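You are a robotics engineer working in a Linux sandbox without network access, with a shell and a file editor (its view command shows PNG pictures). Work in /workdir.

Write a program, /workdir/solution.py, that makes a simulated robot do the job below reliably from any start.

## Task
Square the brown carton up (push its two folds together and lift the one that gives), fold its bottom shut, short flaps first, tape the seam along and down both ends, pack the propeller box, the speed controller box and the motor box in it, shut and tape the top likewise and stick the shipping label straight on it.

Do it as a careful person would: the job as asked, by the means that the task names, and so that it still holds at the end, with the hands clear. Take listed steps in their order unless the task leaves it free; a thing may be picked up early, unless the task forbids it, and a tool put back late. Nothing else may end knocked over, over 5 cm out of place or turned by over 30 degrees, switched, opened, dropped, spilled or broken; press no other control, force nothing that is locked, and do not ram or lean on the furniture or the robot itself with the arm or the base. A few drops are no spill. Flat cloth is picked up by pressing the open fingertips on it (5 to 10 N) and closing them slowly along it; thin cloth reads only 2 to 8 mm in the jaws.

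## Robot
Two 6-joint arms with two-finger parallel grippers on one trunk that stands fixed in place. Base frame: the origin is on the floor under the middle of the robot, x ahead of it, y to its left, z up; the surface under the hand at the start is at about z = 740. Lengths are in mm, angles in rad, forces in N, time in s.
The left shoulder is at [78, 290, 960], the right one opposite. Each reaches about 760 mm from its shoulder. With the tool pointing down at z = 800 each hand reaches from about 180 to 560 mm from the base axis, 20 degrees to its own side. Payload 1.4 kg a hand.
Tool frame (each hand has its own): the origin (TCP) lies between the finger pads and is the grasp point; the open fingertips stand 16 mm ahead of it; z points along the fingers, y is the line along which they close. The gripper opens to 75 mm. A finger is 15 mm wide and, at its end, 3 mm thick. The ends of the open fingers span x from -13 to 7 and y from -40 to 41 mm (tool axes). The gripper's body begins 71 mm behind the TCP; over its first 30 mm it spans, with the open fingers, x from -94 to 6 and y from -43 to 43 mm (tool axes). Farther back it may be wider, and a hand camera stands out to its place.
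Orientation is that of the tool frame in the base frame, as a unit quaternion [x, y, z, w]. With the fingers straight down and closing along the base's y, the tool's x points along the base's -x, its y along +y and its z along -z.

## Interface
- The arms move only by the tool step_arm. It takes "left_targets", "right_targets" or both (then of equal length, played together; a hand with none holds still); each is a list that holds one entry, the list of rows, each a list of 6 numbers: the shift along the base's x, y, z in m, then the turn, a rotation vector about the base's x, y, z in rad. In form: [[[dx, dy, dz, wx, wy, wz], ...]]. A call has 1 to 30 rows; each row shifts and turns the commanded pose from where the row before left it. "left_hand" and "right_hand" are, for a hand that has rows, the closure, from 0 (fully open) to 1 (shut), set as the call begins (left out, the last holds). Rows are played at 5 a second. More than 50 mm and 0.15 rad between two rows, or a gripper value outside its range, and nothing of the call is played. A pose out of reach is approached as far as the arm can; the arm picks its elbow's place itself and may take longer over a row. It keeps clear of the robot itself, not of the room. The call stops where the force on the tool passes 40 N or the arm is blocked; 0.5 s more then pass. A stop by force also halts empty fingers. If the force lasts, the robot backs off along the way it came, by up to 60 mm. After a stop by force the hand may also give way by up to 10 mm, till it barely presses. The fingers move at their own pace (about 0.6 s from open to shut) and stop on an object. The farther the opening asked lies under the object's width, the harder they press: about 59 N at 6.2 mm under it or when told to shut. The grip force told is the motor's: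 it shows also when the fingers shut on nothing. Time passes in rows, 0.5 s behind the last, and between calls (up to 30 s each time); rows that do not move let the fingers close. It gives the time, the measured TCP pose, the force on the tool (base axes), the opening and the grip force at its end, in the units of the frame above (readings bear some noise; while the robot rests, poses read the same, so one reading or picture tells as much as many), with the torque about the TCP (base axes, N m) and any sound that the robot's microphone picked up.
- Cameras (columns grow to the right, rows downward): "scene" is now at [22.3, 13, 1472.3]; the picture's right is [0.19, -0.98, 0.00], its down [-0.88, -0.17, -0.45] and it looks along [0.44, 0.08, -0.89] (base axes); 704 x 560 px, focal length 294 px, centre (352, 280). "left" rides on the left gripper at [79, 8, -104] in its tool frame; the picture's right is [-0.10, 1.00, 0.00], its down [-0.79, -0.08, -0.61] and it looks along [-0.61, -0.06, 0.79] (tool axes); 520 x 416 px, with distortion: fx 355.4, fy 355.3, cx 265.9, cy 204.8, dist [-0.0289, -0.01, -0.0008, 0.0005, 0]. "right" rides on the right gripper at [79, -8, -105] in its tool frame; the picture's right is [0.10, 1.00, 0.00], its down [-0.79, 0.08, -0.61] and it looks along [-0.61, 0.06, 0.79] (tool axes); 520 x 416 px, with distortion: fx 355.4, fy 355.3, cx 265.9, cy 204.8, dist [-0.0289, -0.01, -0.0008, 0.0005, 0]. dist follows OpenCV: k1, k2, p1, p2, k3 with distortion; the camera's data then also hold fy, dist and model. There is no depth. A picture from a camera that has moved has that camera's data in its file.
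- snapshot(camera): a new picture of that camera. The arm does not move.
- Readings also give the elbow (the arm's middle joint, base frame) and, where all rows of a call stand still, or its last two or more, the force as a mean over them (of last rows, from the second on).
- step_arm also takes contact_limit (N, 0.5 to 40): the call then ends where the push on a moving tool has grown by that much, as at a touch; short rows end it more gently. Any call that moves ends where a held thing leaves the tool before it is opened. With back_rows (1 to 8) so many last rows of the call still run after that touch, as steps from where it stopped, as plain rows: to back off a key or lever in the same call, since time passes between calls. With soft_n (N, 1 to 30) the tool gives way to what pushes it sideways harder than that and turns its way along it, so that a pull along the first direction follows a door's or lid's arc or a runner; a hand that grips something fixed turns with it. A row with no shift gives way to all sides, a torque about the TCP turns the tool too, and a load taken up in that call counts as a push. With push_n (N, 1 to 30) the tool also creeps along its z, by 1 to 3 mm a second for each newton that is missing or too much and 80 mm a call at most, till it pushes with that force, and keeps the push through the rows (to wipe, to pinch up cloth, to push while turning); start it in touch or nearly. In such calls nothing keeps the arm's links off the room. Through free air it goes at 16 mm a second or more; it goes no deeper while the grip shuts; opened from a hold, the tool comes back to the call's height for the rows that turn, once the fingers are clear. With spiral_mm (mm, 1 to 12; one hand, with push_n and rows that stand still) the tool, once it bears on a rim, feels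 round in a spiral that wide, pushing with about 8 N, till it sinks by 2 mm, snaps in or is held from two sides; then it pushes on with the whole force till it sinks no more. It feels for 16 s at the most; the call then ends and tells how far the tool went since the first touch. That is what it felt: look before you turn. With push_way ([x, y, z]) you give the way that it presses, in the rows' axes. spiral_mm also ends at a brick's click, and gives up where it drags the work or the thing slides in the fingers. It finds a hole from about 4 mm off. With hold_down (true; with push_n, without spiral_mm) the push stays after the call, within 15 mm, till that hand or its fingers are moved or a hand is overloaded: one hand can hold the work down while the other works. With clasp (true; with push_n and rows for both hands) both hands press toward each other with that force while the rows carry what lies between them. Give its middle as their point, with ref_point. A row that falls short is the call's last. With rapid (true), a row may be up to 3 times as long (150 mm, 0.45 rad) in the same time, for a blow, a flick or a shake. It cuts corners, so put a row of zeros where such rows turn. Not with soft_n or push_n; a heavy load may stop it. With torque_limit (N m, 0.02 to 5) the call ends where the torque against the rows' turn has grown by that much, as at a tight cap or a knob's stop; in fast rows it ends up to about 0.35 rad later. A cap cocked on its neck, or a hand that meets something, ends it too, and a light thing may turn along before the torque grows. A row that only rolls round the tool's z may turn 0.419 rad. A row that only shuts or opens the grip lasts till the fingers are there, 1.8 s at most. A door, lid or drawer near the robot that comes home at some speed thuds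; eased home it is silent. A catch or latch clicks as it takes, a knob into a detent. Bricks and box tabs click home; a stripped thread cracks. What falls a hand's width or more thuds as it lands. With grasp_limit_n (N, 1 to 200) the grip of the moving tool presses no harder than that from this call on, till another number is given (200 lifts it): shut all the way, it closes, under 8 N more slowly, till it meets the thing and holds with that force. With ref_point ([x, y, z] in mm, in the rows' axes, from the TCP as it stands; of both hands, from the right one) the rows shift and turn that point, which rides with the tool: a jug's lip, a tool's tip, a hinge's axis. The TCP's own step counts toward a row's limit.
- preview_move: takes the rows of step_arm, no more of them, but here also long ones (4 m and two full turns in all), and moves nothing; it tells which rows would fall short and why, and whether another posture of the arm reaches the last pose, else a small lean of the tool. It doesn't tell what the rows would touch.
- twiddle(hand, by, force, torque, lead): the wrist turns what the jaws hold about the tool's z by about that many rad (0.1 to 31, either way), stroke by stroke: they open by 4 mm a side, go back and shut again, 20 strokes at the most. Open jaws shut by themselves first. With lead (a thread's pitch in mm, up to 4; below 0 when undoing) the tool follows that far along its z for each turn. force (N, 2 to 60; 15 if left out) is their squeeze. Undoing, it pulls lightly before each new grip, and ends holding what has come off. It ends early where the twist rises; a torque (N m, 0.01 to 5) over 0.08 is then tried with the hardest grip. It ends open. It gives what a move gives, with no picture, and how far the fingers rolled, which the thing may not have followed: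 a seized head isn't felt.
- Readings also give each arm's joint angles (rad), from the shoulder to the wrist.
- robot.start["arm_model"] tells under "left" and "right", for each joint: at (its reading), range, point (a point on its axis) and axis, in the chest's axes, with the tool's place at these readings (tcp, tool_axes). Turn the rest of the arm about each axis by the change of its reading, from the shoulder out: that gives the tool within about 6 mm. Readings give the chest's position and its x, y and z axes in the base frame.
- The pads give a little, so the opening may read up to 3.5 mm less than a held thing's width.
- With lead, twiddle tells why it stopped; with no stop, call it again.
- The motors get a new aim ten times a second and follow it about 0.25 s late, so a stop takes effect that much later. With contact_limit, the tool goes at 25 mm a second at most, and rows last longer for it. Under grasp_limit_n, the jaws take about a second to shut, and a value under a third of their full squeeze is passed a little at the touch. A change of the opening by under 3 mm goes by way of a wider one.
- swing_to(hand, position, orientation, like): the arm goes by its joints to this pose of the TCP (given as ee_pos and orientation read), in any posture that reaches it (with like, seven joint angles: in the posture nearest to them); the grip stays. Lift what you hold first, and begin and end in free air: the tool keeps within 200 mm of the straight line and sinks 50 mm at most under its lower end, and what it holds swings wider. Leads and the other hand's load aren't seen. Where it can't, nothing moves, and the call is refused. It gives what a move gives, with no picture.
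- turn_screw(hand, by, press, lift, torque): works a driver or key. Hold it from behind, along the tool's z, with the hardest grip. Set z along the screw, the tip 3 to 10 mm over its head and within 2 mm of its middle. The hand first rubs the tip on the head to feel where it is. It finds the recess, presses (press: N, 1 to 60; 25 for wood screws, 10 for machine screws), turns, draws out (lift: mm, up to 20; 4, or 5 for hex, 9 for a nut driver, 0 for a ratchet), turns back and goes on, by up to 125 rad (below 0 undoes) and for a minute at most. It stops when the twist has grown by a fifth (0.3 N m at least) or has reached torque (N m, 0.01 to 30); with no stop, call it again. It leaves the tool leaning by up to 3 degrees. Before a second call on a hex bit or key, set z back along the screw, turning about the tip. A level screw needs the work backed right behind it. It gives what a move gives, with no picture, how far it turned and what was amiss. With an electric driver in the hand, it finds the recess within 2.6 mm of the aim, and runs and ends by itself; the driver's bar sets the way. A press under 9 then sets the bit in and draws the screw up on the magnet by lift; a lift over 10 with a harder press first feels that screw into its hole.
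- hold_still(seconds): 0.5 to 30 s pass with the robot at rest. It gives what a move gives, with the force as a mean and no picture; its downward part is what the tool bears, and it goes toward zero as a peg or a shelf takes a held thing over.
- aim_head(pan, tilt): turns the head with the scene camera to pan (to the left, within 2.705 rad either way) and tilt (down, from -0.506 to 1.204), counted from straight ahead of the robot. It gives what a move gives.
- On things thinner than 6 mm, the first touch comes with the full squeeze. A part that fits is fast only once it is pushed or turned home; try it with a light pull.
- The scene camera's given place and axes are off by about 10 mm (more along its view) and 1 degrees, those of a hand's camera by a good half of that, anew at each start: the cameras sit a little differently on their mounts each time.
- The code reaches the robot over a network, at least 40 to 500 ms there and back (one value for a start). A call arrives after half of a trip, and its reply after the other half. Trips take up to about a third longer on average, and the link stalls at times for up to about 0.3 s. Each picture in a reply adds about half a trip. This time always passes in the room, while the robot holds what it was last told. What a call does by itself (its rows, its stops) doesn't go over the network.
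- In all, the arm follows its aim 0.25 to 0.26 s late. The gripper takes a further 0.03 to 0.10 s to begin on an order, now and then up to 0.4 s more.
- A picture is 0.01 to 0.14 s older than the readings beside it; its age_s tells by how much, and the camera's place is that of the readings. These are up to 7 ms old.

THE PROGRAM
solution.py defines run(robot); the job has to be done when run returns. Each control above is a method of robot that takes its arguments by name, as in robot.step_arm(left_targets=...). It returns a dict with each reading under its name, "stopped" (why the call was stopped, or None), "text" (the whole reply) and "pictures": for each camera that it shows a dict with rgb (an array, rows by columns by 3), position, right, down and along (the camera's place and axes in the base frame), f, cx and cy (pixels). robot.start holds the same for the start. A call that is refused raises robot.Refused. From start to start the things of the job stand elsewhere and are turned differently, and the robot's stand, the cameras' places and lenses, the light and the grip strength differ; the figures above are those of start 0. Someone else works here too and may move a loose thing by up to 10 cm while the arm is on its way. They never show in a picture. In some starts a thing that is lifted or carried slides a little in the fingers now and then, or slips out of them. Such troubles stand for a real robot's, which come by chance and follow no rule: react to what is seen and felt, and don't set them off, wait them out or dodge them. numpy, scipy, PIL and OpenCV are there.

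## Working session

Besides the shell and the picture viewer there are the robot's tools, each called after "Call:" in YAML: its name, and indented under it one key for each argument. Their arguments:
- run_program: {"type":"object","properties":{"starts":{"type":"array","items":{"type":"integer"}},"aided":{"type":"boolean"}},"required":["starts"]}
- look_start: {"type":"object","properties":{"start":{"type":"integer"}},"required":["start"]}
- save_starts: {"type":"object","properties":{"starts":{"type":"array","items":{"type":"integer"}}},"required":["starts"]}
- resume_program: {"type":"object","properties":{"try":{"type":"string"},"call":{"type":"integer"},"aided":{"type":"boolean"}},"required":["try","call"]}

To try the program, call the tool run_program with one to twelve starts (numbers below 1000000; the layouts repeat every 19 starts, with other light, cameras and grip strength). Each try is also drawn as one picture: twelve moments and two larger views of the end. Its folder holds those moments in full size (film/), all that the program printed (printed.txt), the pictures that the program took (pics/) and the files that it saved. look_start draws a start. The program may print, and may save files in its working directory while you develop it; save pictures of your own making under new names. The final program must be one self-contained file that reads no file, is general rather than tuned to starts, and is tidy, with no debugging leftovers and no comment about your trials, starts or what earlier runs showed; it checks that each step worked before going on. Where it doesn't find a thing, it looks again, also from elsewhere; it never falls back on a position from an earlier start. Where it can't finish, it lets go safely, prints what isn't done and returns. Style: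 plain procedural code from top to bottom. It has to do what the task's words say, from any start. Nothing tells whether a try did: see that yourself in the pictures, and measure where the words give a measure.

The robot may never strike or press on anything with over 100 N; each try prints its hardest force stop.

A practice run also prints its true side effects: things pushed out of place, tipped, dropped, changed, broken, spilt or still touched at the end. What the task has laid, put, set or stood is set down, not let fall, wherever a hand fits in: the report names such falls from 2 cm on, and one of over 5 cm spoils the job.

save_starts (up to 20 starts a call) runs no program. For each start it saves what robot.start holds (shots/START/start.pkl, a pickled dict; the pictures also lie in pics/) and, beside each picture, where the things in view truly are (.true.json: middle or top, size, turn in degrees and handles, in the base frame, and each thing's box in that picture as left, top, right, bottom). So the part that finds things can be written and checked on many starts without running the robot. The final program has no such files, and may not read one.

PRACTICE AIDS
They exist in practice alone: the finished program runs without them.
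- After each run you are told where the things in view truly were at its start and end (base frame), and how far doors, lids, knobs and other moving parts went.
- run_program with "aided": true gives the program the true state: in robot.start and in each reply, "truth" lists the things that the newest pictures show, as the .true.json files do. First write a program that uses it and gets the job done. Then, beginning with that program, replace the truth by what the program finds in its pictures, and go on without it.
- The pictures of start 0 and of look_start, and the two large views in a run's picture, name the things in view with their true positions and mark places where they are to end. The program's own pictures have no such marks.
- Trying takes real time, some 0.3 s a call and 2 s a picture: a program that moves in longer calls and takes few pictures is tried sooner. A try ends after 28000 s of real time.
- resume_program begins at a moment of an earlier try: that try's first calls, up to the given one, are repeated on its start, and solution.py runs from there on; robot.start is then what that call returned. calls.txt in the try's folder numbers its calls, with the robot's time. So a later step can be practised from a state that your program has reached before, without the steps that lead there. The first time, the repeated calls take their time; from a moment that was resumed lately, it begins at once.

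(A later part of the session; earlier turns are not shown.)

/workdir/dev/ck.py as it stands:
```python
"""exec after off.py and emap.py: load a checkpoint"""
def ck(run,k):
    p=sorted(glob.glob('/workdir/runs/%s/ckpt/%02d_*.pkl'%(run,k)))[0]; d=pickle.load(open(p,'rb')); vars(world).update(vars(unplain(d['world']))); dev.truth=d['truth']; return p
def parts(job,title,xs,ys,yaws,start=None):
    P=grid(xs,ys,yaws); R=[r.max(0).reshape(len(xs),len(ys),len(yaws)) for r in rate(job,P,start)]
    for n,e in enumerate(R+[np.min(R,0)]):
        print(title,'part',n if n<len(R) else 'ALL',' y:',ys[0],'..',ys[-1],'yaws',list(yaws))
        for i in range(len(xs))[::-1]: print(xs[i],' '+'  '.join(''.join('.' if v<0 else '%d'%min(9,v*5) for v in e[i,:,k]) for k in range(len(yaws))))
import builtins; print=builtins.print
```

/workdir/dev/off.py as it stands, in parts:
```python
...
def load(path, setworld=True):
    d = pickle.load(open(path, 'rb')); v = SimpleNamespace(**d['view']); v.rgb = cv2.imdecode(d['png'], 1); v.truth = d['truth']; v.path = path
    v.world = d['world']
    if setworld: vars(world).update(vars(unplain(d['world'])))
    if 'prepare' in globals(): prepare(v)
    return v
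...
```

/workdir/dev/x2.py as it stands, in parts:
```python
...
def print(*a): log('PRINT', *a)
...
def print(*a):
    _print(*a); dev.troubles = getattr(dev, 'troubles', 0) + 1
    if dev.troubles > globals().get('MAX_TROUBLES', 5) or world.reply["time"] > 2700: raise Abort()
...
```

```bash
cd /workdir; cat src/i_handling.py src/g_looking.py
```

```text
# ------------------------------------------------------------------ picking and putting

GUN_GRASPS = ((0, 0), (15, 0), (30, 0), (45, 0), (0, 180), (15, 180))   # pitch and roll


def gun_grasp(pitch, roll, lean=0):
    """The open fingers astride the handle, as near to the roll as their backs allow."""
    return Goal(np.array([-38 if roll else -54, -16.5, GUN_HEIGHT + 2]), tool(0, pitch, lean, roll), jaws=48.0)


def box_grasp(name, yaw, pitch, ahead=0, depth=18):
    """The open fingers astride a box, with the camera toward yaw and the tips so far ahead."""
    width, height = BOXES[name][1:]
    return Goal(Rz(yaw) @ [ahead, 0, TABLE + height - depth], tool(yaw, pitch, 0, 180), TIP,
                min(width + 20, 75.0), squeeze=BOX_SQUEEZE)


def holding(name, grasp):
    """A grasp, in the thing's own frame, shut on that thing."""
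    tcp = grasp.p - grasp.R @ grasp.point
    if name in BOXES:
        spheres = body_of(solids_of(name, ZERO))
        width, mass, middle = BOXES[name][1], BOX_MASS, spheres[:, :3].mean(0)
    else:
        spheres = GUN_SPHERES + [0, 0, GUN_HEIGHT, 0]
        width, mass, middle = GUN_HANDLE, GUN_MASS, GUN_MIDDLE + GUN_HEIGHT * UP
    spheres = np.c_[(spheres[:, :3] - tcp) @ grasp.R, spheres[:, 3]]
    return grasp._replace(jaws=0.0, cargo=Cargo(name, width, mass, (middle - tcp) @ grasp.R, spheres))


def box_yaws(name):
    return range(0, 360, 90 if BOXES[name][0] == BOXES[name][1] else 180)


def grasp_ease(name, hand, grasp, places):
    """The ease of taking a thing from each of some places, or of putting it there."""
    lifted = shifted(holding(name, grasp), 60 * UP, jaws=grasp.jaws)
    poses = [{hand: goal} for goal in (grasp, backed(grasp, 75), lifted)]
    return ease(poses, places, obstacles(name), slack=4)


def holds(hand, cargo):
    return abs(opening(hand) + 1.5 - cargo.width) < 4.5


def check_hold(hand):
    cargo = world.arms[hand].goal.cargo
    if not holds(hand, cargo):
        raise Trouble('the %s is not in the hand' % cargo.name)


def come_over(name, hand, grasp):
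    """Bring the open hand over a thing, following it if it has been moved; gives its place."""
    period = np.array([2000, 2000, 360 // len(box_yaws(name)) if name in BOXES else 360])
    for _ in range(3):
        place = world.places[name]
        travel(rest=3, **{hand: backed(placed(grasp, place), 75)})
        seen = find(take(hand), name, place, least=0.3)
        if seen is None:
            break
        seen = place + wrap(seen - place, period)
        if not has_moved(seen, place):
            return seen if name in BOXES else place
        world.places[name] = seen
        if grasp_ease(name, hand, grasp, seen[None])[0] < 0.2:
            break
    raise Trouble('the %s is not where it was seen' % name)


def pick(name, hand, grasp):
    place = come_over(name, hand, grasp)
    world.homes.setdefault(name, place)
    goal = placed(grasp, place)
    move(rest=2, **{hand: goal})
    settle(hand)
    if norm(measured(hand).p - goal.p) > 6:
        raise Trouble('the fingers do not get round the ' + name)
    grip(hand, 0.0, grasp.squeeze)
    held = placed(holding(name, grasp), place)
    if not holds(hand, held.cargo):
        grip(hand, grasp.jaws)
        raise Trouble('the fingers have missed the ' + name)
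    world.arms[hand].taken = grasp, world.places.pop(name)
    move(**{hand: [held, shifted(held, 60 * UP)]})
    check_hold(hand)


def let_go(hand, goal, jaws):
    """Lower the cargo the last bit to a goal, until it rests, and open the fingers."""
    move(rest=2, **{hand: shifted(goal, 8 * UP)})
    settle(hand, within=3)
    check_hold(hand)
    move(step=4, **{hand: shifted(goal, force=-UP)})
    move(rest=2, **{hand: goal._replace(cargo=NOTHING)})
    grip(hand, jaws, goal.squeeze)


def put(name, hand, grasp, place):
    goal = placed(holding(name, grasp), place)
    travel(**{hand: shifted(goal, 60 * UP)})
    let_go(hand, goal, grasp.jaws)
    world.places[name] = place
    move(step=15, **{hand: backed(world.arms[hand].goal, 75)})


def spots_for(name):
    """The free places on the table that a thing could be put in."""
    if name in BOXES:
        spots = grid(range(220, 600, 25), range(-300, 300, 25), range(-180, 180, 20))
    else:
        spots = grid(range(300, 600, 25), range(-720, -400, 25), range(-30, 91, 10))
    points = at_place(body_of(solids_of(name, ZERO))[:, :3], spots[:, None])
    spheres = np.insert(points, 3, 0, axis=-1)
    low, high = points.min(1), points.max(1)
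    free = (low[:, 0] > world.front) & (high[:, 1] < 310) & (low[:, 1] > world.right)
    return spots[free][gaps(spheres[free], obstacles(name)).min(-1) > 25]


def grasps_for(name):
    if name in BOXES:
        aheads = [ahead for ahead in (0, -15, 15, -30, 30, -45, 45) if abs(ahead) < BOXES[name][0] / 2 - 20]
        return [box_grasp(name, yaw, pitch, ahead) for ahead in aheads
                for yaw in box_yaws(name) for pitch in (0, -15, 15, -30, 30)]
    return [gun_grasp(pitch, roll) for pitch, roll in GUN_GRASPS]


def relocate(name, spots, worth):
    """Move a thing to one of some spots: one that is easy and worth much, and near if possible."""
    seek(name)
    place, best = world.places[name], (0,)
    good = np.flatnonzero(worth > 0)
    good = good[np.argsort(norm(spots[good] - place, axis=1) / 2000 - worth[good])[:400]]
    spots, worth = spots[good], worth[good] * (1 - norm(spots[good] - place, axis=1) / 3000)
    for hand in HANDS:
        for grasp in grasps_for(name):
            first = grasp_ease(name, hand, grasp, place[None])[0]
            if first > 0.2 and len(spots) and min(first, 1.2) * 0.9 * worth.max() > best[0]:
                score = min(first, 1.2) * np.minimum(grasp_ease(name, hand, grasp, spots) - 0.2, 0.9) * worth
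                if score.max() > best[0]:
                    best = score.max(), hand, grasp, spots[score.argmax()]
    if not best[0]:
        return False
    hand, grasp, spot = best[1:]
    pick(name, hand, grasp)
    put(name, hand, grasp, spot)
    return True


def drag(name):
    """Slide a thing that cannot be lifted toward the robot: a box by its top, the gun by its handle."""
    place, ways = world.places[name], []
    if name in BOXES:
        grips = [Goal((TABLE + BOXES[name][2]) * UP, tool(yaw, pitch, 0, 180), HEEL, 0.0, -4 * UP)
                 for yaw in range(0, 360, 30) for pitch in (15, 30)]
    else:
        grips = [gun_grasp(pitch, roll, lean)._replace(squeeze=9) for lean in (-20, 20, -35, 35)
                 for pitch, roll in GUN_GRASPS]
    for hand in HANDS:
        for goal in (placed(goal, place) for goal in grips):
            for turn in (0, -40, 40):
                by = 75 * Rz(turn) @ unit((SHOULDER[hand] - goal.p) * [1, 1, 0])
                way = [backed(goal, 60), goal, shifted(goal, by), backed(shifted(goal, by), 60)]
                easy = ease([{hand: goal} for goal in way], ZERO[None], obstacles(name), slack=4)[0]
                room = gaps(body_of(solids_of(name, place + by)), obstacles(name)).min()
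                ways.append((min(easy, room / 15, 0.8) - abs(turn) / 1000, hand, way, by))
    easy, hand, way, by = max(ways, key=lambda found: found[0])
    if easy <= 0:
        raise Trouble('the %s is out of reach' % name)
    world.homes.setdefault(name, place)
    travel(**{hand: way[0]})
    move(rest=2, **{hand: backed(way[1], 0)})
    settle(hand, within=3)
    grip(hand, 0.0, way[1].squeeze)
    move(step=6, rest=2, **{hand: [goal._replace(jaws=0.0) for goal in way[1:3]]})
    world.places[name] = place + by
    move(rest=7, **{hand: backed(way[2], 0)})
    move(**{hand: way[3]})


def out_of(room, name, spots):
    """For each spot, 1 if a thing there is well out of some room, down to 0 if it is in the way."""
    low = room[room[:, 2] - room[:, 3] < TABLE + 90]
    distances = np.array([gaps(low, solids_of(name, spot)).min(initial=200) for spot in spots])
    return np.clip((distances - 18) / 25, 0, 1)


def put_aside(name, room):
    """Move a thing out of some room; the gun best goes where it is easily taken up for taping."""
    spots = spots_for(name)
    worth = out_of(room, name, spots) * (0.3 + 0.7 * out_of(world.room, name, spots))
    if name not in BOXES:
        stretch = norm((placed(TAPING_GRASP, spots).p - SHOULDER['right'])[:, :2], axis=1)
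        worth *= np.interp(stretch, (480, 550), (1, 0.5))
        worth *= np.clip(grasp_ease(name, 'right', TAPING_GRASP, spots) - 0.55, 0.04, 0.6)
    return relocate(name, spots, worth)


def apart(room, name):
    return gaps(room, solids_of(name, world.places[name])).min()


def make_room(room):
    """Put aside a thing that lies in some room, or one that hems it in; tell whether one was moved."""
    blocking = [name for name in loose_things() if apart(room, name) < 12]
    if any(put_aside(name, room) for name in blocking):
        return True
    for name in blocking:
        if apart(room, name) < 0:
            around = body_of(solids_of(name, world.places[name])) + [0, 0, 0, 60]
            if any(put_aside(other, np.vstack([room, around])) for other in loose_things()
                   if other != name and apart(around, other) < 12):
                return True
            raise Trouble('the %s is in the way' % name)
    return False


def withdraw():
    """Let go of the work, draw the hands back, and put what they hold where it was taken from."""
    for hand in HANDS:
        adopt(hand)
        goal = world.arms[hand].goal
        if goal.cargo.mass and not holds(hand, goal.cargo):
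            world.places[goal.cargo.name] = np.r_[goal.p[:2], 0]
            goal = goal._replace(cargo=NOTHING)
        if not goal.cargo.name:
            move(rest=4, **{hand: goal._replace(jaws=np.clip(opening(hand) + 10, 26, 75))})
        goal = world.arms[hand].goal
        ways = [backed(goal, back, up) for back, up in ((50, 20), (25, 50), (0, 50), (20, 0), (0, 0))]
        move(**{hand: next(way for way in ways if solve(hand, way)[1] > 0 or way is ways[-1])})
    park()
    for hand in HANDS:
        renew_aim(hand)
    for hand, arm in world.arms.items():
        if arm.goal.cargo.mass:
            put(arm.goal.cargo.name, hand, *arm.taken)
            park()


# ------------------------------------------------------------------ looking

def lookouts(target):
    """Views of the table from the head, with the arms drawn aside, and then from the hands."""
    for left, right in ((5, 30), (12, 80), (-8, 10), (35, 55)):
        park(left=left, right=right)
        yield take('scene')
    for hand in HANDS:
        if not world.arms[hand].goal.cargo.name:
            for goal in spread_views(hand, target, 3):
                travel(rest=4, **{hand: goal})
                yield take(hand)
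            park()


def seek(name):
    """Look for a thing until it is found."""
    near = world.places.get(name)
    for view in lookouts(np.r_[(400, -100) if near is None else near[:2], TABLE]):
        place = find(view, name, near)
        if place is not None:
            world.places[name] = place
            return
    raise Trouble('the %s is not to be seen' % name)


def has_moved(place, before, period=360):
    return norm(place[:2] - before[:2]) > 12 or abs(wrap(place[2] - before[2], period)) > 8


def survey():
    """Find the carton afresh, and with it the other things that are in view; gives that view."""
    for view in lookouts(np.r_[world.carton.place[:2], TABLE + 60]):
        carton = find_carton(view, [world.carton] + world.maybe)
        if carton:
            break
    else:
        raise Trouble('the carton is not to be seen')
    world.carton, world.maybe = carton, []
    for name in loose_things() + ['label feeder']:
        place = find(view, name, world.places[name])
        if place is not None and has_moved(place, world.places[name], 90):
            world.places[name] = place
    return view


def make_sure_of_carton():
    """Check, with the hands close by, that the carton is still where it was seen."""
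    view = take('scene')
    carton = shift_carton(view, evidence(view, 'card', brown_things('carton')), world.carton)[0]
    if has_moved(carton.place, world.carton.place):
        world.carton = carton
        raise Trouble('the carton has moved')


def take_stock():
    """Find all the things, and learn from the flat carton how the arms and cameras are off."""
    world.reply = world.robot.aim_head(pan=-0.3, tilt=1.08)
    world.carton = None
    seek('tape gun')
    world.carton = Carton(np.array([400.0, -200.0, 0.0]), FLAT, 2.0, np.zeros(8))
    for view in lookouts(np.r_[world.carton.place[:2], TABLE]):
        carton = find_carton(view, [world.carton])
        if carton and view.camera == 'scene':
            world.carton = world.carton._replace(place=carton.place)
            break
    else:
        raise Trouble('the carton is not to be seen')
    for name in ('leaflet', 'label feeder', *BOXES):
        seek(name)

    views = [view]
    for hand in HANDS:
        for goal in spread_views(hand, np.r_[world.carton.place[:2], TABLE], 12):
            travel(rest=4, **{hand: goal})
            views.append(take(hand))
        park()
    make_sure_of_carton()
    errors, misses = fit_errors(views)
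    if np.median(np.concatenate(misses)) > 0.8:
        raise Trouble('the views of the carton do not agree')
    world.head_errors = errors['scene']
    for hand in HANDS:
        world.arms[hand].errors = errors[hand]
        adopt(hand)

    world.carton = world.carton._replace(place=world.carton.place + errors['carton'])
    for name in list(world.places):
        seek(name)

    # The table is trusted to reach as far to the front as the things do, and well past the gun.
    corners = obstacles('leaflet')[len(FIXTURES):].reshape(-1, 3)
    world.front, world.right = max(corners[:, 0].min(), 190), min(world.places['tape gun'][1] - 290, -750)
```

```bash
cd /workdir; python3 - <<'E'
import json,glob
f=sorted(glob.glob('shots/*/pics/*scene.true.json'))[0]
d=json.load(open(f))
for t in (d if isinstance(d,list) else d.get('things',d)):
    if 'label' in json.dumps(t): print(t)
E
cat dev/at.py; grep -n "5[67][0-9]" runs/059_start69/calls.txt | sed -n 1,3p; sed -n 566,575p runs/059_start69/calls.txt | cut -c1-200
```

```text
{'name': 'shipping label', 'centre': [468.0, 150.0, 815.0], 'size': [60.0, 100.0, 0.0], 'yaw': -90.0, 'tilt': 0, 'foot_top_z': [814.0, 816.0], 'box': [311, 214, 341, 248]}
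{'name': 'label feeder', 'centre': [501.0, 150.0, 777.0], 'size': [120.0, 118.0, 75.0], 'yaw': -90.0, 'tilt': 0, 'foot_top_z': [740.0, 815.0], 'box': [303, 206, 355, 254]}
"""state at a call of a run: world from the last view before it, joints from the log"""
exec(open('/workdir/dev/off.py').read()); exec(open('/workdir/dev/emap.py').read()); exec(open('/workdir/dev/ck.py').read())
_logs={}
def at(run,n):
    L=_logs.setdefault(run,None) or {e[0]:e for e in pickle.load(open('/workdir/runs/%s/log.pkl'%run,'rb'))}; _logs[run]=L
    p=[p for p in views(run) if int(os.path.basename(p)[:4])<=n][-1]; d=pickle.load(open(p,'rb')); vars(world).update(vars(unplain(d['world']))); world.reply=L[n][3]; return L[n]
def near(run,n,h,k=4,carton=None,cargo=NOTHING):
    e=at(run,n); q=readings(h); S=arm_spheres(h,q,opening(h),cargo); o=[]
    so=[(nm,solids_of(nm,p)) for nm,p in world.places.items()]+[('fix%d'%i,f[None]) for i,f in enumerate(FIXTURES)]+[('table',TABLE_TOP)]+[('slab%d'%i,s[None]) for i,s in enumerate(carton_slabs(carton or world.carton))]
    for nm,s in so:
        g=gaps(S[4:-3],s); o.append((round(g.min()),nm,int(g.argmin())+4))
    print(run,n,h,'q',q.round(2).tolist(),'margin %.2f'%joint_margin(q),sorted(o)[:k+3],'self %.0f'%sphere_gap(S[:-20],S[-6:]))
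190:190 562.2 s hold_still
191:191 566.0 s step_arm
192:192 568.2 s step_arm
566 1624.4 s snapshot
567 1627.6 s step_arm
568 1629.2 s step_arm
569 1631.9 s step_arm
570 1633.2 s step_arm
571 1635.3 s step_arm
572 1638.1 s step_arm
573 1640.2 s step_arm
574 1642.8 s step_arm
575 1647.0 s step_arm
```

```bash
cd /workdir; cat src/j_carton.py
```

```text
# ------------------------------------------------------------------ moving the carton

# For a quarter turn the hands tilt the carton in the air, set its edge down and let it roll on.
LIFT, TILT_IN_AIR, LAST_TILT = 22, 60, 80
GRIP_OFFSET = {FLAT: (-12, 0, 18), INVERTED: (-25, 0, 10), LYING: (-22, 0, 18), UPRIGHT: (0, 0, 20)}


def work(*poses, **options):
    """Move the hands through poses that are given about the carton's place."""
    move(**options, **{hand: [placed(pose[hand], pose.get('place', world.carton.place)) for pose in poses]
                       for hand in HANDS if hand in poses[0]})


def approach(pose):
    """Travel to a pose close to the carton, and check that the carton is still there."""
    travel(**{hand: placed(pose[hand], world.carton.place) for hand in HANDS if hand in pose})
    make_sure_of_carton()


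def hovering(pose, back, up=0):
    return {key: backed(value, back, up) if key in HANDS else value for key, value in pose.items()}


def lag(hand):
    """By how much a hand falls short of its goal, about the carton's place."""
    return Rz(-world.carton.place[2]) @ (world.arms[hand].goal.p - measured(hand).p)


def is_lifted(carton, turn):
    """The carton is lifted to turn it, and when it stands as an open tube, which sliding would skew."""
    return turn or (carton.turns % 2 and carton.flaps[:4].max() < 60)


def rolling_shift(carton, tilt):
    """How far behind its place a tilted carton has to be to roll down into that place."""
    slabs, landing = carton_slabs(carton._replace(place=ZERO)), max(tilt, TILT_IN_AIR)
    shift = (slabs[:4, :, 2].mean() - TABLE) * (sin(landing) - 1) - slabs[..., 0].max() * cos(landing)
    return shift * min(tilt / TILT_IN_AIR, 1) * AHEAD


def sliding_goal(hand, carton, pitch, lean, out):
    """Shut fingertips against a fold of the flat carton, or against an end wall of the square one."""
    R = tool(0, pitch, SIDE[hand] * lean)
    if carton.wall < 60:
        reach = LENGTH / 2 + WIDTH / 2 * cos(carton.wall)
        height = TABLE + tip_depth(R, UP) + (hand == 'right') * WIDTH * sin(carton.wall - 2) * (carton.wall > 7)
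    else:
        reach = LENGTH / 2 + CARD
        height = carton_slabs(carton)[:4, :, 2].mean() + (15 if carton.turns == UPRIGHT else 0)
    return Goal(height * UP - (reach + tip_depth(R, LEFT) + out) * SIDE[hand] * LEFT, R, TIP)


def lifting_goal(hand, carton, pitch, lean, out, tilt):
    """Open fingertips against an end wall of the tilted carton."""
    walls = carton_slabs(carton._replace(place=ZERO, turns=carton.turns + tilt / 90))[:4]
    p = walls.mean((0, 1)) + Ry(tilt) @ GRIP_OFFSET[carton.turns] + rolling_shift(carton, tilt)
    R = tool(0, pitch - min(tilt, TILT_IN_AIR), SIDE[hand] * lean, SIDE[hand] * 90)
    return Goal(p - (LENGTH / 2 + CARD + out) * SIDE[hand] * LEFT, R, HEEL, 52.0)


def clasp_goal(hand, carton, style, tilt=0, out=0, up=0, squeeze=0, down=0):
    lifted, pitch, lean = style
    goal = lifting_goal(hand, carton, pitch, lean, out, tilt) if lifted else sliding_goal(hand, carton, pitch, lean, out)
    return shifted(goal, up * UP, force=squeeze * SIDE[hand] * LEFT - down * UP)


def standing_off(carton):
    return {'out': 12, 'up': 40} if carton.wall < 60 else {'out': 26, 'up': 15}


def carrying(carton, turn=0):
    """The job of taking the carton between both hands to a place, maybe with a quarter turn."""
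    lift = LIFT * is_lifted(carton, turn)
    if turn:
        pitches, leans = (46, 52, 40, 58, 34, 64, 28, 70, 22, 78), [50]
    elif carton.wall < 60:   # fingertips that point the way they go dig into the table
        pitches, leans = (0, 12) if carton.place[0] < 420 else (0, 12, 25, 40), (0, 15, -15)
    elif lift:
        pitches, leans = (30, 15, 45, 0, 60), [50]
    else:
        pitches, leans = (15, 30, 45, 0), (35, 50)
    styles = [(lift, pitch, lean) for lean in leans for pitch in pitches]
    stages = [(0, 0, 0), (1, turn * LAST_TILT, 0)] + [(share, turn * share * TILT_IN_AIR, lift)
                                                      for share in (1, 0.5, 0)[:2 + bool(lift)]]

    def poses(hand, style):
        return ([{hand: clasp_goal(hand, carton, style, tilt, up=up, squeeze=4), 'share': share}
                 for share, tilt, up in stages]
                + [{hand: clasp_goal(hand, carton, style, tilt, **standing_off(carton)), 'share': share}
                   for share, tilt, up in stages[:2]])
    body = [{'body': carton_body(carton._replace(turns=carton.turns + tilt / 90),
                                 rolling_shift(carton, tilt) + up * UP), 'share': share}
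            for share, tilt, up in [(1, 90 * turn, 0), (1, turn * TILT_IN_AIR, 0)] + stages[3:]]
    return [{style: poses(hand, style) for style in styles} for hand in HANDS] + [{None: body}]


def turning(carton):
    return carrying(carton, 1)


def plan_carry(job, places, turn=0):
    """The carton as it will stand at the best of some places for a job, and the ease of that place."""
    carton = world.carton
    after = carton._replace(turns=(carton.turns + turn) % 4)
    easy = job_ease(job(after), places) * (places[:, 0] > min(world.front, 285) + 45 + 35 * (after.turns % 2))
    if (easy > 0).any():
        easy[easy > 0] = np.minimum(easy[easy > 0], job_ease(carrying(carton, turn), places[easy > 0], carton.place) + 0.1)
    place, easy = choose(places, easy)
    return after._replace(place=place), easy


def clear_way(job, places, turn):
    """Choose where to take the carton and clear the way; gives it as it will stand, and the styles."""
    for _ in range(6):
        carton = world.carton
        after, easy = plan_carry(job, places, turn)
        if easy < 0.15:
            after, easy = plan_carry(carrying, TURNING_PLACES if turn else (places + carton.place) / 2, turn)
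        if easy < 0.15:
            break
        styles, room = best_styles(carrying(carton, turn), after.place, carton.place)
        if not make_room(np.vstack([room, best_styles(job(after), after.place)[1]])):
            return after, styles
        survey()
    raise Trouble('there is no place for the carton')


def catch_up():
    """Aim beyond by as much as the drag of the carton has held the hands back."""
    R, sideways = Rz(world.carton.place[2]), (lag('left') + lag('right'))[1] / 2
    short = {hand: R @ [lag(hand)[0], sideways, 0] for hand in HANDS}
    if 5 < max(norm(by) for by in short.values()) < 45:
        move(step=5, rest=2, **{hand: shifted(world.arms[hand].goal, short[hand]) for hand in HANDS})


def carry(job, places, turn=0):
    """Take the carton, with a quarter turn or none, to a place that is cleared for a job."""
    after, styles = clear_way(job, places, turn)
    carton, tilt = world.carton, turn * LAST_TILT

    def pose(share, *args, **options):
        both = {hand: clasp_goal(hand, carton, style, *args, **options) for hand, style in zip(HANDS, styles)}
        return {**both, 'place': carton.place + share * (after.place - carton.place)}

    # The fingertips bear lightly on the table beside the flat carton, lest they ride over it.
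    lift, bearing = LIFT * is_lifted(carton, turn), 1.0 * (carton.wall < 7)
    squeeze = 5 if lift else 3 if carton.wall < 60 else 4.5
    approach(pose(0, **standing_off(carton)))
    work(pose(0, out=10, up=6 * bearing), rest=2)
    settle(*HANDS, within=3)
    if bearing:
        work(pose(0, out=10, down=bearing), step=3, rest=2)
    work(pose(0, squeeze=1, down=bearing), step=4, rest=2)
    work(pose(0, squeeze=squeeze, down=bearing), rest=2)
    if abs(lag('left')[1] - lag('right')[1]) > 20:
        raise Trouble('the hands do not hold the carton')
    world.maybe = [after]
    held = {'up': lift, 'squeeze': squeeze, 'down': -0.5 if lift else bearing}
    work(*[pose(share, turn * share * TILT_IN_AIR, **held) for share in np.linspace(0, 1, 10)],
         step=10, turn=3.5, rest=2)
    world.carton, world.maybe = after, [carton]
    if lift:
        work(pose(1, turn * TILT_IN_AIR, squeeze=squeeze), step=5, rest=2)
    else:
        catch_up()
    if turn:
        work(*[pose(1, angle, squeeze=3, down=1) for angle in np.linspace(TILT_IN_AIR, tilt, 4)], step=5, rest=2)
    work(pose(1, tilt), pose(1, tilt, out=10, up=6 * bearing), step=5)
    work(pose(1, tilt, **standing_off(carton)))
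    world.maybe = []
    park()
    world.maybe = [carton]
    survey()


def stands_well(job, places, moves):
    """Whether the carton is well enough placed for a job; less is asked after each move."""
    easy = job_ease(job(world.carton), world.carton.place[None])[0]
    return easy > 0.8 or easy > max(0.1, plan_carry(job, places)[1] - 0.25 - 0.2 * moves)


def arrange(job, places):
    """Bring the carton to where a job can be done and clear the way; gives the styles to do it in."""
    moves = 0
    for _ in range(8):
        if stands_well(job, places, moves):
            styles, room = best_styles(job(world.carton), world.carton.place)
            if not make_room(room):
                return styles
            survey()
        elif moves < 4:
            carry(job, places)
            moves += 1
    raise Trouble('there is no place for the carton')


def turn_to(turns, job, places):
    """Roll the carton away from the robot by quarter turns, to end at a place for a job."""
    for _ in range(6):
        if world.carton.turns == turns:
            return
        aim = (job, places) if (world.carton.turns + 1) % 4 == turns else (turning, TURNING_PLACES)
        if plan_carry(*aim, 1)[1] < 0.5:
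            arrange(turning, TURNING_PLACES)
        carry(*aim, 1)
    raise Trouble('the carton does not stand as it should')


# ------------------------------------------------------------------ squaring

def fold_pose(carton, yaws, wall, push=0, down=(0, 0), out=0):
    """The left hand as a stop at the left fold, and the right one at the fold that rises."""
    left = np.array([0, LENGTH / 2 + WIDTH / 2 * cos(carton.wall), TABLE + CARD])
    right = left - (LENGTH + WIDTH * cos(wall)) * LEFT + WIDTH * sin(wall) * UP
    force = push * unit(left - right)
    return {'left': Goal(left + (4 + out) * LEFT - CARD * UP, tool(yaws[0], 0, -48), np.array([-3.0, 3, 16]),
                         0.0, -force[1] * LEFT - down[0] * UP),
            'right': Goal(right - out * LEFT, tool(yaws[1], 0, 45), np.array([-3.0, 6, 16]),
                          6.0, force - down[1] * UP),
            'body': carton_body(carton._replace(wall=wall), (left + right) / 2 * LEFT)}


def squaring(carton):
    def poses(key, yaw):
        way = [fold_pose(carton, (yaw, yaw), wall, push, (4, 0)) for wall, push in ((2, 10), (60, 6), (110, 5))]
        way.append(hovering(fold_pose(carton, (yaw, yaw), 2, out=8), 0, 25))
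        way.append(hovering(way[0], 60) if key == 'left' else fold_pose(carton, (yaw, yaw), 135, down=(0, 5)))
        return [{key: pose[key]} for pose in way]
    offset = WIDTH / 2 * cos(carton.wall) * LEFT
    return ([{yaw: poses(key, yaw) for yaw in yaws}
             for key, yaws in (('left', (15, 0, 28, 42)), ('right', (0, -12, -22)), ('body', (0,)))]
            + [{style: [{**pose, 'offset': offset} for pose in poses] for style, poses in part.items()}
               for part in carrying(carton._replace(wall=90.0))])


def square_up():
    """Push the folds together, lift the right one and bend it well past square, as it springs back."""
    if world.carton.wall > 78:
        return
    yaws = arrange(squaring, SQUARING_PLACES)
    carton = world.carton

    def pose(*args, **options):
        return fold_pose(carton, yaws, *args, **options)

    def shape(wall):
        shift = WIDTH / 2 * (cos(carton.wall) - cos(wall)) * LEFT
        return carton._replace(place=carton.place + Rz(carton.place[2]) @ shift, wall=wall)

    def press(walls, forces):
        work(*[{'right': pose(wall, down=(0, force))['right'], 'place': carton.place}
               for wall, force in zip(walls, forces)], rest=2)

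    def unyielded():
        """How much farther apart the hands are than their goals."""
        return (norm(measured('left').p - measured('right').p)
                - norm(world.arms['left'].goal.p - world.arms['right'].goal.p))

    flat = carton.wall < 7
    wall = 2 if flat else carton.wall
    approach(hovering(pose(wall, out=8), 0, 25))
    work(pose(wall, out=8), step=5, rest=2)
    settle(*HANDS, within=3)
    # The leaning fingertips bear down before they push, or they would rise over the folds.
    work(pose(wall, 0, (2.5, flat), out=8), rest=2)
    work(pose(wall, 1, (3.5, 1.5 * flat)), pose(wall, 3.5, (4.5, 2.5 * flat)), step=3, rest=3)
    work(pose(wall, 7, (5, 2 * flat)), rest=2)
    world.maybe = [shape(wall) for wall in range(15, 100, 15)]
    if wall < 22:   # the card stays straight up to a certain push, and then gives all at once
        at_first = unyielded()
        work(pose(max(wall, 9), 9, (5, 0)), pose(max(wall, 16), 11, (5, 0)), step=4)
        for push in np.arange(11, 17, 1.4):
            work(pose(26, push, (push / 2.2, 0)), step=4, rest=3)
            if unyielded() < at_first + 3:
                break
        else:
            work(pose(wall, 3, (4, 1)), step=6)
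            raise Trouble('the fold does not give')
    for wall, push in ((34, 8.5), (45, 6.5), (60, 6), (75, 5.5), (90, 5), (110, 5)):
        if wall > carton.wall:
            if abs(lag('left')[1] - lag('right')[1]) > 30 or abs(lag('right')[2]) > 25:
                raise Trouble('a hand has slipped off its fold')
            work(pose(wall, push, (4, 0)), step=6, rest=2)

    work(pose(114, 1, (2, 6)), step=8)
    work({'left': pose(114)['left']}, {'left': backed(pose(114)['left'], 60)})
    world.carton, world.maybe = shape(114), []
    park(left=5)
    world.maybe = [shape(wall) for wall in (60, 75, 90)]
    press(range(120, 139, 6), (6, 5.5, 5, 4.5))
    wait(5)   # a crease sets the better the longer it is held
    press(range(130, 76, -9), (3.5, 4, 4, 4, 3, 3))
    press([80], [0])
    move(right=backed(world.arms['right'].goal, 15, 15))
    world.carton = shape(88)
    survey()
    if world.carton.wall <= 78:
        raise Trouble('the carton has sprung back')


# ------------------------------------------------------------------ folding the flaps

def upper_flaps(carton):
    """Which flaps are the upper ones: the two short ones by hand, and the near and the far long one."""
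    if carton.turns == INVERTED:
        return {'left': 3, 'right': 1}, (0, 2)
    return {'left': 7, 'right': 5}, (6, 4)


def on_flap(carton, index, angle, radius):
    """The middle of a flap, so far from its hinge, and the direction in which it shuts."""
    flap = carton_slabs(with_flaps(carton, [index], angle)._replace(place=ZERO))[4 + index]
    return (flap[0] + flap[5]) / 2 + radius * unit(flap[2] - flap[0]), unit(flap[0] - flap[1])


def short_flap_goal(hand, carton, pitch, angle, push=1, out=0):
    p, shutting = on_flap(carton, upper_flaps(carton)[0][hand], angle, 59)
    R = tool(0, pitch, SIDE[hand] * 31, SIDE[hand] * 90)
    return Goal(p - (CARD / 2 + tip_depth(R, shutting) + out) * shutting, R, TIP, 0.0,
                push * np.interp(angle, (0, 18, 110, 138), (0.5, 5, 5, 3)) * shutting)


def short_folding(carton):
    def pose(pitch, angle, **options):
        return {hand: short_flap_goal(hand, carton, pitch, angle, **options) for hand in HANDS}
    return [{pitch: [pose(pitch, 138), pose(pitch, 80), pose(pitch, 0), pose(pitch, 0, push=0, out=25),
                     {'body': carton_body(carton)}] for pitch in (4, -6)}]


def fold_short_flaps():
    """Push both short flaps in at once, well past shut."""
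    pitch = arrange(short_folding, FOLDING_PLACES)[0]
    carton, flaps = world.carton, list(upper_flaps(world.carton)[0].values())

    def pose(angle, **options):
        return {hand: short_flap_goal(hand, carton, pitch, angle, **options) for hand in HANDS}

    approach(pose(0, push=0, out=25))
    work(pose(0, push=0, out=10), rest=2)
    settle(*HANDS, within=3)
    world.maybe = [with_flaps(carton, flaps, angle) for angle in (0, 40, 80)]
    for angles in np.array_split(np.arange(-2, 139, 10), 3):
        work(*[pose(angle) for angle in angles], step=6, rest=2)
    wait(22)
    behind = max(norm(lag(hand)) for hand in HANDS)
    work(*[pose(angle, push=0) for angle in range(126, 65, -12)])
    work(pose(66, push=0, out=25))
    if behind > 20:
        raise Trouble('a short flap has not given way')
    world.carton, world.maybe = with_flaps(carton, flaps, 86), [carton]
    survey()
    if world.carton.flaps[flaps].min() <= 62:
        raise Trouble('the short flaps do not stay down')


def pinch_pose(carton, index, angle, bearing=0, jaws=0.0):
    """The left fingers, which come along a long flap from its end and lean with it."""
    p = on_flap(carton, index, angle, 50)[0]
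    down = bearing * (7.2 if carton.turns == INVERTED else 5.5)   # the empty carton tips more easily
    return {'left': Goal(p + 92 * LEFT, tool(0, angle * np.sign(p[0]), -76, -90), ZERO, jaws, -down * UP)}


def standing_flaps(carton):
    """The long flaps that are not yet bent far enough for one hand to press both down."""
    return [index for index in upper_flaps(carton)[1] if carton.flaps[index] < 31]


def long_folding(carton):
    poses = [{'body': carton_body(carton)}]
    for index in standing_flaps(carton):
        poses += [pinch_pose(carton, index, 72, 1), pinch_pose(carton, index, 0, 1),
                  hovering(pinch_pose(carton, index, 0, jaws=34.0), 65),
                  hovering(pinch_pose(carton, index, 44, jaws=24.0), 65)]
    return [{None: poses}]


def bend_long_flaps():
    """Pinch each long flap and bend it in."""
    for index in standing_flaps(world.carton):
        arrange(long_folding, FOLDING_PLACES)
        carton, first = world.carton, max(world.carton.flaps[index], 0)

        def pose(*args, **options):
            return pinch_pose(carton, index, *args, **options)

        approach(hovering(pose(first, jaws=34.0), 65))
        work(pose(first, jaws=34.0), rest=2)
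        grip('left', 0.0)
        world.maybe = [with_flaps(carton, [index], 39)]
        work(pose(first, 1))
        for angles in np.split(np.linspace(first, 72, 13)[1:], 6):
            work(*[pose(angle, 1) for angle in angles], turn=2.3)
            if norm(lag('left')) > 18:
                raise Trouble('a long flap does not give way')
        wait(4)
        work(pose(62, 0.8), pose(52, 0.4), pose(44, 0.1), turn=3.5)
        grip('left', 24.0)
        work(hovering(pose(44, jaws=24.0), 65))
        world.carton, world.maybe = world.maybe[0], [carton]
        survey()
        if index in standing_flaps(world.carton):
            raise Trouble('a long flap does not stay bent')
```

```bash
cd /workdir; f=runs/059_start60/out.txt; for n in $(grep -n "PRINT tape" $f | cut -d: -f1); do sed -n "$((n-16)),$((n))p" $f | cut -c1-125 | sed 's/  */ /g; s/\[ /[/g'; echo; done
```

```text
 HEARD rip
 264 617 work l [381. -100. 914.] e [-4. 4.7 -0.2] [1.3 0.4 0.6] F [3.3 -3. -12.7] w34
 264 617 work r [499. -239. 864.] e [4.7 -3.2 3.1] [-0.4 -0.6 -0.7] F [-3.6 4.8 -0.8] w22
 HEARD rip
 265 620 work r [499. -239. 894.] e [4.2 -3.1 -2.9] [-0.2 -0. -0.7] F [-3.7 4.7 -0.3] w22
 266 621 work l [381. -100. 914.] e [-4.1 5. -0.7] [1.4 0.4 0.5] F [1.6 -1.1 -12.6] w34
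 266 621 work r [499. -239. 896.] e [3. -1.5 0.3] [0.1 -0.5 0.1] F [-0.7 1.3 -1. ] w22
 267 625 work r [484. -221. 931.] e [1.8 1.5 3.2] [0.3 -0.4 0.5] F [0.2 0. -0.7] w22
 268 627 settle r [484. -221. 931.] e [-2.4 0.2 -3.1] [0.1 0.5 -0.3] F [-0.1 -0. 0.3] w22
 269 628 settle r [484. -221. 931.] e [2.7 -2. 1.2] [-0.4 -0.6 -0.3] F [-0.2 0. 0. ] w22
 270 629 settle r [484. -221. 931.] e [2.2 -1.4 1.5] [-0.3 -0.5 -0.2] F [-0.2 0. -0.1] w22
 271 630 settle r [484. -221. 931.] e [1.1 -0.1 0.6] [-0.1 -0.3 0.2] F [-0.1 -0. -0.2] w22
 HEARD rip
 272 633 work r [484. -221. 919.] e [-12.5 8.5 -5.3] [1.7 2.9 0.7] F [-0.3 0.3 -6.6] w22
 HEARD rip, rip
 273 637 work r [449. -180. 919.] e [-21.9 12.2 -6.1] [2.4 4.2 1.3] F [1.7 1.6 -9. ] w22
PRINT tape the bottom: the roller has left its track on the seam

 579 1369 work l [399. -81. 845.] e [-2.9 6.5 -0.3] [2. 0.4 -0. ] F [1.9 -2. -13.4] w33
 580 1372 work r [519. -241. 795.] e [2.4 -1.5 -3.2] [-0.2 0.1 -0.3] F [-0.2 -0.1 0.4] w22
 581 1373 settle r [519. -241. 795.] e [1.3 -0.6 -1.1] [-0. 0.1 0. ] F [0. -0. 0.1] w22
 582 1375 work r [509. -227. 795.] e [-0.3 -1.2 2.7] [-0. -0.2 0.5] F [0.7 0.6 -0.3] w22
 HEARD rip
 583 1377 work l [399. -81. 845.] e [-3.5 6.6 -1.1] [2. 0.6 0. ] F [3.3 -3.8 -13.2] w33
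 583 1377 work r [508. -227. 795.] e [2.5 -1.2 1.6] [-0.2 0.1 -0.6] F [-3.4 4.4 0.1] w22
 HEARD rip
 584 1379 work r [508. -227. 825.] e [2.4 -1.1 -0.5] [-0.1 0. -0.5] F [-3.5 4.3 0.1] w22
 585 1380 work l [399. -81. 845.] e [-2.6 6.9 -0.7] [2. 0.4 0.1] F [1.7 -2. -13.3] w33
 585 1380 work r [508. -227. 827.] e [-0.5 -1.2 2.8] [0.2 0. 0.2] F [0.2 1.6 -0.7] w22
 586 1385 work r [494. -207. 862.] e [-0.1 0.2 1.7] [0. -0.1 0.3] F [0.4 0.2 -0.4] w22
 HEARD rip
 587 1388 work r [494. -207. 850.] e [-6.7 1.1 -6.4] [0. 1.3 0.5] F [-0.7 0.5 -5.7] w22
 HEARD rip, rip
 588 1391 work r [462. -165. 850.] e [-19.9 7.1 -6.3] [1.5 3.6 1.1] F [2.8 2.7 -10.3] w22
PRINT tape the top: the roller has left its track on the seam

 630 1474 settle r [520. -242. 795.] e [-0.3 0.7 0.7] [0.2 0. -0. ] F [-0. 0. -0.4] w22
 631 1476 work r [510. -228. 795.] e [1.2 -1.8 2.8] [0.2 -0.3 -0. ] F [0.6 1. -1.2] w22
 HEARD rip
 632 1478 work l [400. -82. 845.] e [-2.5 2.7 -1.7] [0.6 0.3 -0.4] F [1.9 -2.4 -11.4] w34
 632 1478 work r [509. -227. 795.] e [4.4 -1.8 2.5] [0. -0.3 -0.9] F [-3.5 4.8 -1.1] w22
 HEARD rip
 633 1480 work r [509. -227. 825.] e [3.4 -1.3 0.1] [0.3 0.2 -0.9] F [-3.4 4.8 -0.8] w22
 634 1481 work l [400. -82. 845.] e [-2.2 2.9 -1.8] [0.5 0.2 -0.3] F [0.2 -0.4 -11.4] w34
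 634 1481 work r [509. -227. 827.] e [0.6 -0.4 2.3] [0.5 -0.1 -0. ] F [-0.1 1.7 -1.5] w22
 635 1486 work r [495. -208. 862.] e [2.5 0.4 4.1] [0.3 -0.8 0.1] F [0.4 0.5 -1.6] w22
 636 1487 settle r [495. -208. 862.] e [4.3 -1.6 2.3] [-0.1 -1. -0.2] F [0. 0.4 -1.1] w22
 637 1488 settle r [495. -208. 862.] e [-1.5 -1.2 -0.4] [-0. 0.2 -0.2] F [0.6 0.6 -0.5] w22
 HEARD rip
 638 1491 work r [495. -208. 850.] e [-6.7 2.4 -3.4] [0.3 1.5 0.1] F [-0.6 0.4 -5.8] w22
 HEARD rip, rip
 639 1494 work r [463. -166. 850.] e [-14.7 8.6 -3. ] [1.5 3. 0.7] F [1.3 1.2 -8.3] w22
PRINT tape the top: the roller has left its track on the seam
```

```bash
cd /workdir; for s in 61 67; do f=runs/059_start$s/out.txt; for n in $(grep -n "PRINT tape" $f | cut -d: -f1); do sed -n "$((n-12)),$((n))p" $f | cut -c1-125 | sed 's/  */ /g; s/\[ /[/g'; echo ...; sed -n "$((n)),$((n+90))p" $f | grep -B9 -m1 HEARD | cut -c1-125 | sed 's/  */ /g; s/\[ /[/g'; echo; done; done; f=runs/059_start64/out.txt; n=$(grep -n "PRINT fold" $f | cut -d: -f1); sed -n "$((n-150)),$((n+50))p" $f | grep "STEP\|>>\|<<\|ease\|TRUE\|PRINT" | cut -c1-125 | sed 's/  */ /g; s/\[ /[/g'
```

```text
 541 1417 work l [396. -83. 876.] e [-5.2 7.3 -12.1] [2.2 1.2 0.6] F [-0.2 0.7 -6.9] w56
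 542 1418 work l [396. -83. 868.] e [-6.2 6.4 -6.6] [2.1 1.2 0.4] F [1.3 -0.7 -10.2] w45
 543 1420 work l [396. -83. 859.] e [-4.8 6.3 -7.3] [1.9 1.1 0.5] F [0.7 -0.3 -10.2] w38
 544 1422 work l [396. -83. 845.] e [-4.6 6.2 -1.3] [1.8 1. 0.5] F [2.1 -2.1 -13.3] w33
 545 1425 work r [528. -234. 795.] e [-2. 1.8 -2.9] [0.4 1.1 0. ] F [0.4 -0.3 0.6] w22
 546 1426 settle r [528. -234. 795.] e [-4.4 1.6 -2.1] [0.3 0.8 0. ] F [0.3 0. 0.3] w22
 547 1427 settle r [528. -234. 795.] e [-2.3 0.9 -0.6] [0.2 0.4 0. ] F [0.2 0. 0.1] w22
 548 1429 settle r [528. -234. 795.] e [0.5 0.1 0.3] [0. -0.1 0.1] F [-0.1 -0. -0.1] w22
 549 1431 work r [517. -221. 795.] e [3.9 -3.3 3.7] [-0.1 -1.1 -0.1] F [-0. 1.1 -1.4] w22
 550 1433 work l [396. -83. 845.] e [-4.4 7.5 -2. ] [1.9 1. 0.7] F [3.5 -4.1 -13.3] w33
 550 1433 work r [516. -220. 795.] e [9.1 -4.7 3.1] [-0.6 -1.2 -1. ] F [-4.4 4.5 -1. ] w22
 551 1435 work r [516. -220. 825.] e [8.8 -4.7 0.6] [-0.6 -1.3 -1. ] F [-4.6 4.5 -1. ] w22
PRINT tape the top: the tape does not stick to the right end
...
 578 1504 settle l [369. -51. 898.] e [0.8 0.8 -0.2] [0. 0.1 0.1] F [-0.2 -0.3 -0.1] w67
 579 1505 work l [369. -51. 886.] e [1.4 -0.4 2. ] [-0.3 -0.1 0.1] F [-0. -0.5 -0.6] w67
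 580 1507 work l [369. -51. 876.] e [-8.1 7. -12.9] [1.9 2.3 -0.3] F [-0.3 0.4 -6.9] w55
 581 1509 work l [369. -51. 868.] e [-8. 8.4 -10.6] [1.9 2.2 -0.3] F [0.3 -0.8 -9.4] w45
 582 1510 work l [369. -51. 859.] e [-9.1 8.3 -12.4] [2.1 2.4 -0.4] F [0.2 -0.2 -9.3] w38
 583 1512 work l [369. -51. 845.] e [-8.6 9.1 -2.4] [2. 2.4 -0.3] F [3. -4.2 -15.6] w34
 584 1515 work r [496. -205. 795.] e [-3.5 2.8 -3.1] [0.2 0.7 -0.1] F [-0.3 -0.8 0.5] w22
 585 1517 settle r [496. -205. 795.] e [0.1 0.1 0.3] [0.3 0. 0.1] F [0.1 0.4 -0.7] w22
 586 1518 work r [485. -192. 795.] e [3.4 -3.6 0.7] [-0.3 -0.6 -0.1] F [0.3 1.1 -0.6] w22
 HEARD rip

 275 722 work l [373. -118. 945.] e [-3.1 9.1 -10.5] [2.8 0.9 0.9] F [0.4 -0.4 -8. ] w56
 276 723 work l [373. -118. 937.] e [-2.3 9.6 -8.9] [2.5 0.7 1. ] F [0.3 -0.6 -9.4] w45
 277 725 work l [373. -118. 928.] e [-3.1 8.8 -5. ] [2.4 0.7 1. ] F [1.1 -1.3 -11.3] w38
 278 726 work l [373. -118. 914.] e [-2.7 8.6 -0.4] [2. 0.4 1. ] F [1.7 -2.1 -13.1] w33
 279 729 work r [493. -278. 864.] e [-4.7 2.8 -3.3] [0.4 1.4 -0.1] F [0.6 -0.5 1. ] w22
 280 731 settle r [493. -278. 864.] e [-1.1 2.5 0.4] [0.3 0.3 -0. ] F [-0.4 -0.6 -0.1] w22
 281 732 settle r [493. -278. 864.] e [2. -2.9 0.8] [-0.4 -0.5 0.1] F [0.4 0.5 -0. ] w22
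 282 734 settle r [493. -278. 864.] e [-1.3 1. -0.7] [0.3 0.2 0. ] F [-0. 0.2 -0.4] w22
 283 736 work r [483. -265. 864.] e [0.1 -3.5 1.1] [-0.2 -0.2 -0.1] F [1. 1.4 -0.5] w22
 284 738 work l [373. -118. 914.] e [-3.1 9.1 -1.4] [2.1 0.5 1.1] F [3.1 -3.9 -12.9] w33
 284 738 work r [482. -264. 864.] e [4.8 -6.1 -2. ] [-0.9 -0.7 -1.2] F [-3.6 5.4 -0.5] w22
 285 740 work r [482. -264. 894.] e [4.1 -6.2 -2.2] [-0.8 -0.4 -1.2] F [-3.3 5.6 -0.4] w22
PRINT tape the bottom: the tape does not stick to the right end
...
PRINT tape the bottom: the tape does not stick to the right end
 285 >> withdraw
 286 742 withdraw l [369. -107. 910.] e [1.3 -1.3 3.4] [-0.5 -0.4 0.2] F [0.1 -0.1 -0.6] w43
 HEARD rip

 TRUE T3 [371.3 -205.9 -7.5] wall 88 flaps [90 90 90 86 1 0 0 -2] known 11101111 res 1.2 err [-6.7 -0.4 0.1]
STEP 9 fold the short top flaps cpu 174
 506 >> arrange short_folding
 ease max 1.25 at [364.6 -206.3 -7.4], n>0.7: 1 of 1
 << arrange [4]
 TRUE T3 [371.5 -205.7 -7.6] wall 88 flaps [90 90 90 90 1 87 0 88] known 11111111 res 0.8 err [-6.7 0.2 0.1]
STEP 10 fold the long top flaps cpu 175
 522 >> arrange long_folding
 ease max 0.01 at [364.9 -205.5 -7.5], n>0.7: 0 of 1
 ease max 0.27 at [335. -250. 6.], n>0.7: 0 of 315
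 ease max 1.25 at [335. -250. -10.], n>0.7: 90 of 111
 522 >> carry long_folding
 ease max 0.27 at [335. -250. 6.], n>0.7: 0 of 315
 ease max 1.25 at [335. -250. -10.], n>0.7: 90 of 111
 TRUE T3 [346.3 -247.7 4. ] wall 88 flaps [90 90 90 86 1 87 0 88] known 11101111 res 0.8 err [-6.6 0.6 0.2]
 ease max 0.00 at [339.7 -247.1 4.3], n>0.7: 0 of 1
 ease max 0.26 at [335. -250. 6.], n>0.7: 0 of 315
 ease max 1.25 at [335. -250. -10.], n>0.7: 55 of 69
 534 >> carry long_folding
 ease max 0.26 at [335. -250. 6.], n>0.7: 0 of 315
 ease max 1.25 at [335. -250. -10.], n>0.7: 55 of 69
 TRUE T3 [343.9 -248.1 5.2] wall 88 flaps [90 90 90 86 1 87 0 88] known 11101111 res 0.6 err [-6.6 0.6 0. ]
 ease max 0.09 at [337.3 -247.5 5.2], n>0.7: 0 of 1
 ease max 0.25 at [335. -250. 6.], n>0.7: 0 of 315
 ease max 1.25 at [335. -250. -10.], n>0.7: 31 of 36
 546 >> carry long_folding
 ease max 0.25 at [335. -250. 6.], n>0.7: 0 of 315
 ease max 1.25 at [335. -250. -10.], n>0.7: 31 of 36
 TRUE T3 [343.5 -248.3 4.9] wall 88 flaps [90 90 90 87 1 87 0 88] known 11101111 res 0.7 err [-6.3 0.4 0.1]
 ease max 0.06 at [337.1 -247.9 5. ], n>0.7: 0 of 1
 ease max 0.24 at [335. -250. 6.], n>0.7: 0 of 315
 ease max 1.25 at [335. -250. -10.], n>0.7: 19 of 21
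 557 >> carry long_folding
 ease max 0.24 at [335. -250. 6.], n>0.7: 0 of 315
 ease max 1.25 at [335. -250. -10.], n>0.7: 19 of 21
 TRUE T3 [343.5 -248.6 4.7] wall 88 flaps [90 90 90 87 1 87 0 88] known 11101111 res 0.7 err [-6.4 0.5 0.2]
 ease max 0.05 at [337. -248.1 4.9], n>0.7: 0 of 1
 ease max 0.23 at [335. -250. 6.], n>0.7: 0 of 315
 ease max 1.25 at [335. -250. 6.], n>0.7: 16 of 17
 ease max 0.05 at [337. -248.1 4.9], n>0.7: 0 of 1
 ease max 0.23 at [335. -250. 6.], n>0.7: 0 of 315
 ease max 1.25 at [335. -250. 6.], n>0.7: 16 of 17
 ease max 0.05 at [337. -248.1 4.9], n>0.7: 0 of 1
 ease max 0.23 at [335. -250. 6.], n>0.7: 0 of 315
 ease max 1.25 at [335. -250. 6.], n>0.7: 16 of 17
 ease max 0.05 at [337. -248.1 4.9], n>0.7: 0 of 1
 ease max 0.23 at [335. -250. 6.], n>0.7: 0 of 315
 ease max 1.25 at [335. -250. 6.], n>0.7: 16 of 17
PRINT fold the long top flaps: there is no place for the carton
 568 >> withdraw
 TRUE T3 [343.5 -248.6 4.7] wall 88 flaps [90 90 90 87 1 87 0 88] known 11101111 res 0.7 err [-6.4 0.5 0.2]
 576 >> arrange long_folding
 ease max 0.05 at [337. -248.1 4.9], n>0.7: 0 of 1
 ease max 0.23 at [335. -250. 6.], n>0.7: 0 of 315
 ease max 1.25 at [335. -250. 6.], n>0.7: 16 of 17
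 576 >> carry long_folding
 ease max 0.23 at [335. -250. 6.], n>0.7: 0 of 315
 ease max 1.25 at [335. -250. 6.], n>0.7: 16 of 17
 TRUE T3 [343.1 -248.8 4.6] wall 88 flaps [90 90 90 87 1 87 0 88] known 11101111 res 0.8 err [-6.4 0.6 0.1]
 ease max 0.04 at [336.8 -248.2 4.7], n>0.7: 0 of 1
 ease max 0.23 at [335. -250. 6.], n>0.7: 0 of 315
 ease max 1.25 at [335. -250. 6.], n>0.7: 16 of 17
 588 >> carry long_folding
 ease max 0.23 at [335. -250. 6.], n>0.7: 0 of 315
 ease max 1.25 at [335. -250. 6.], n>0.7: 16 of 17
```

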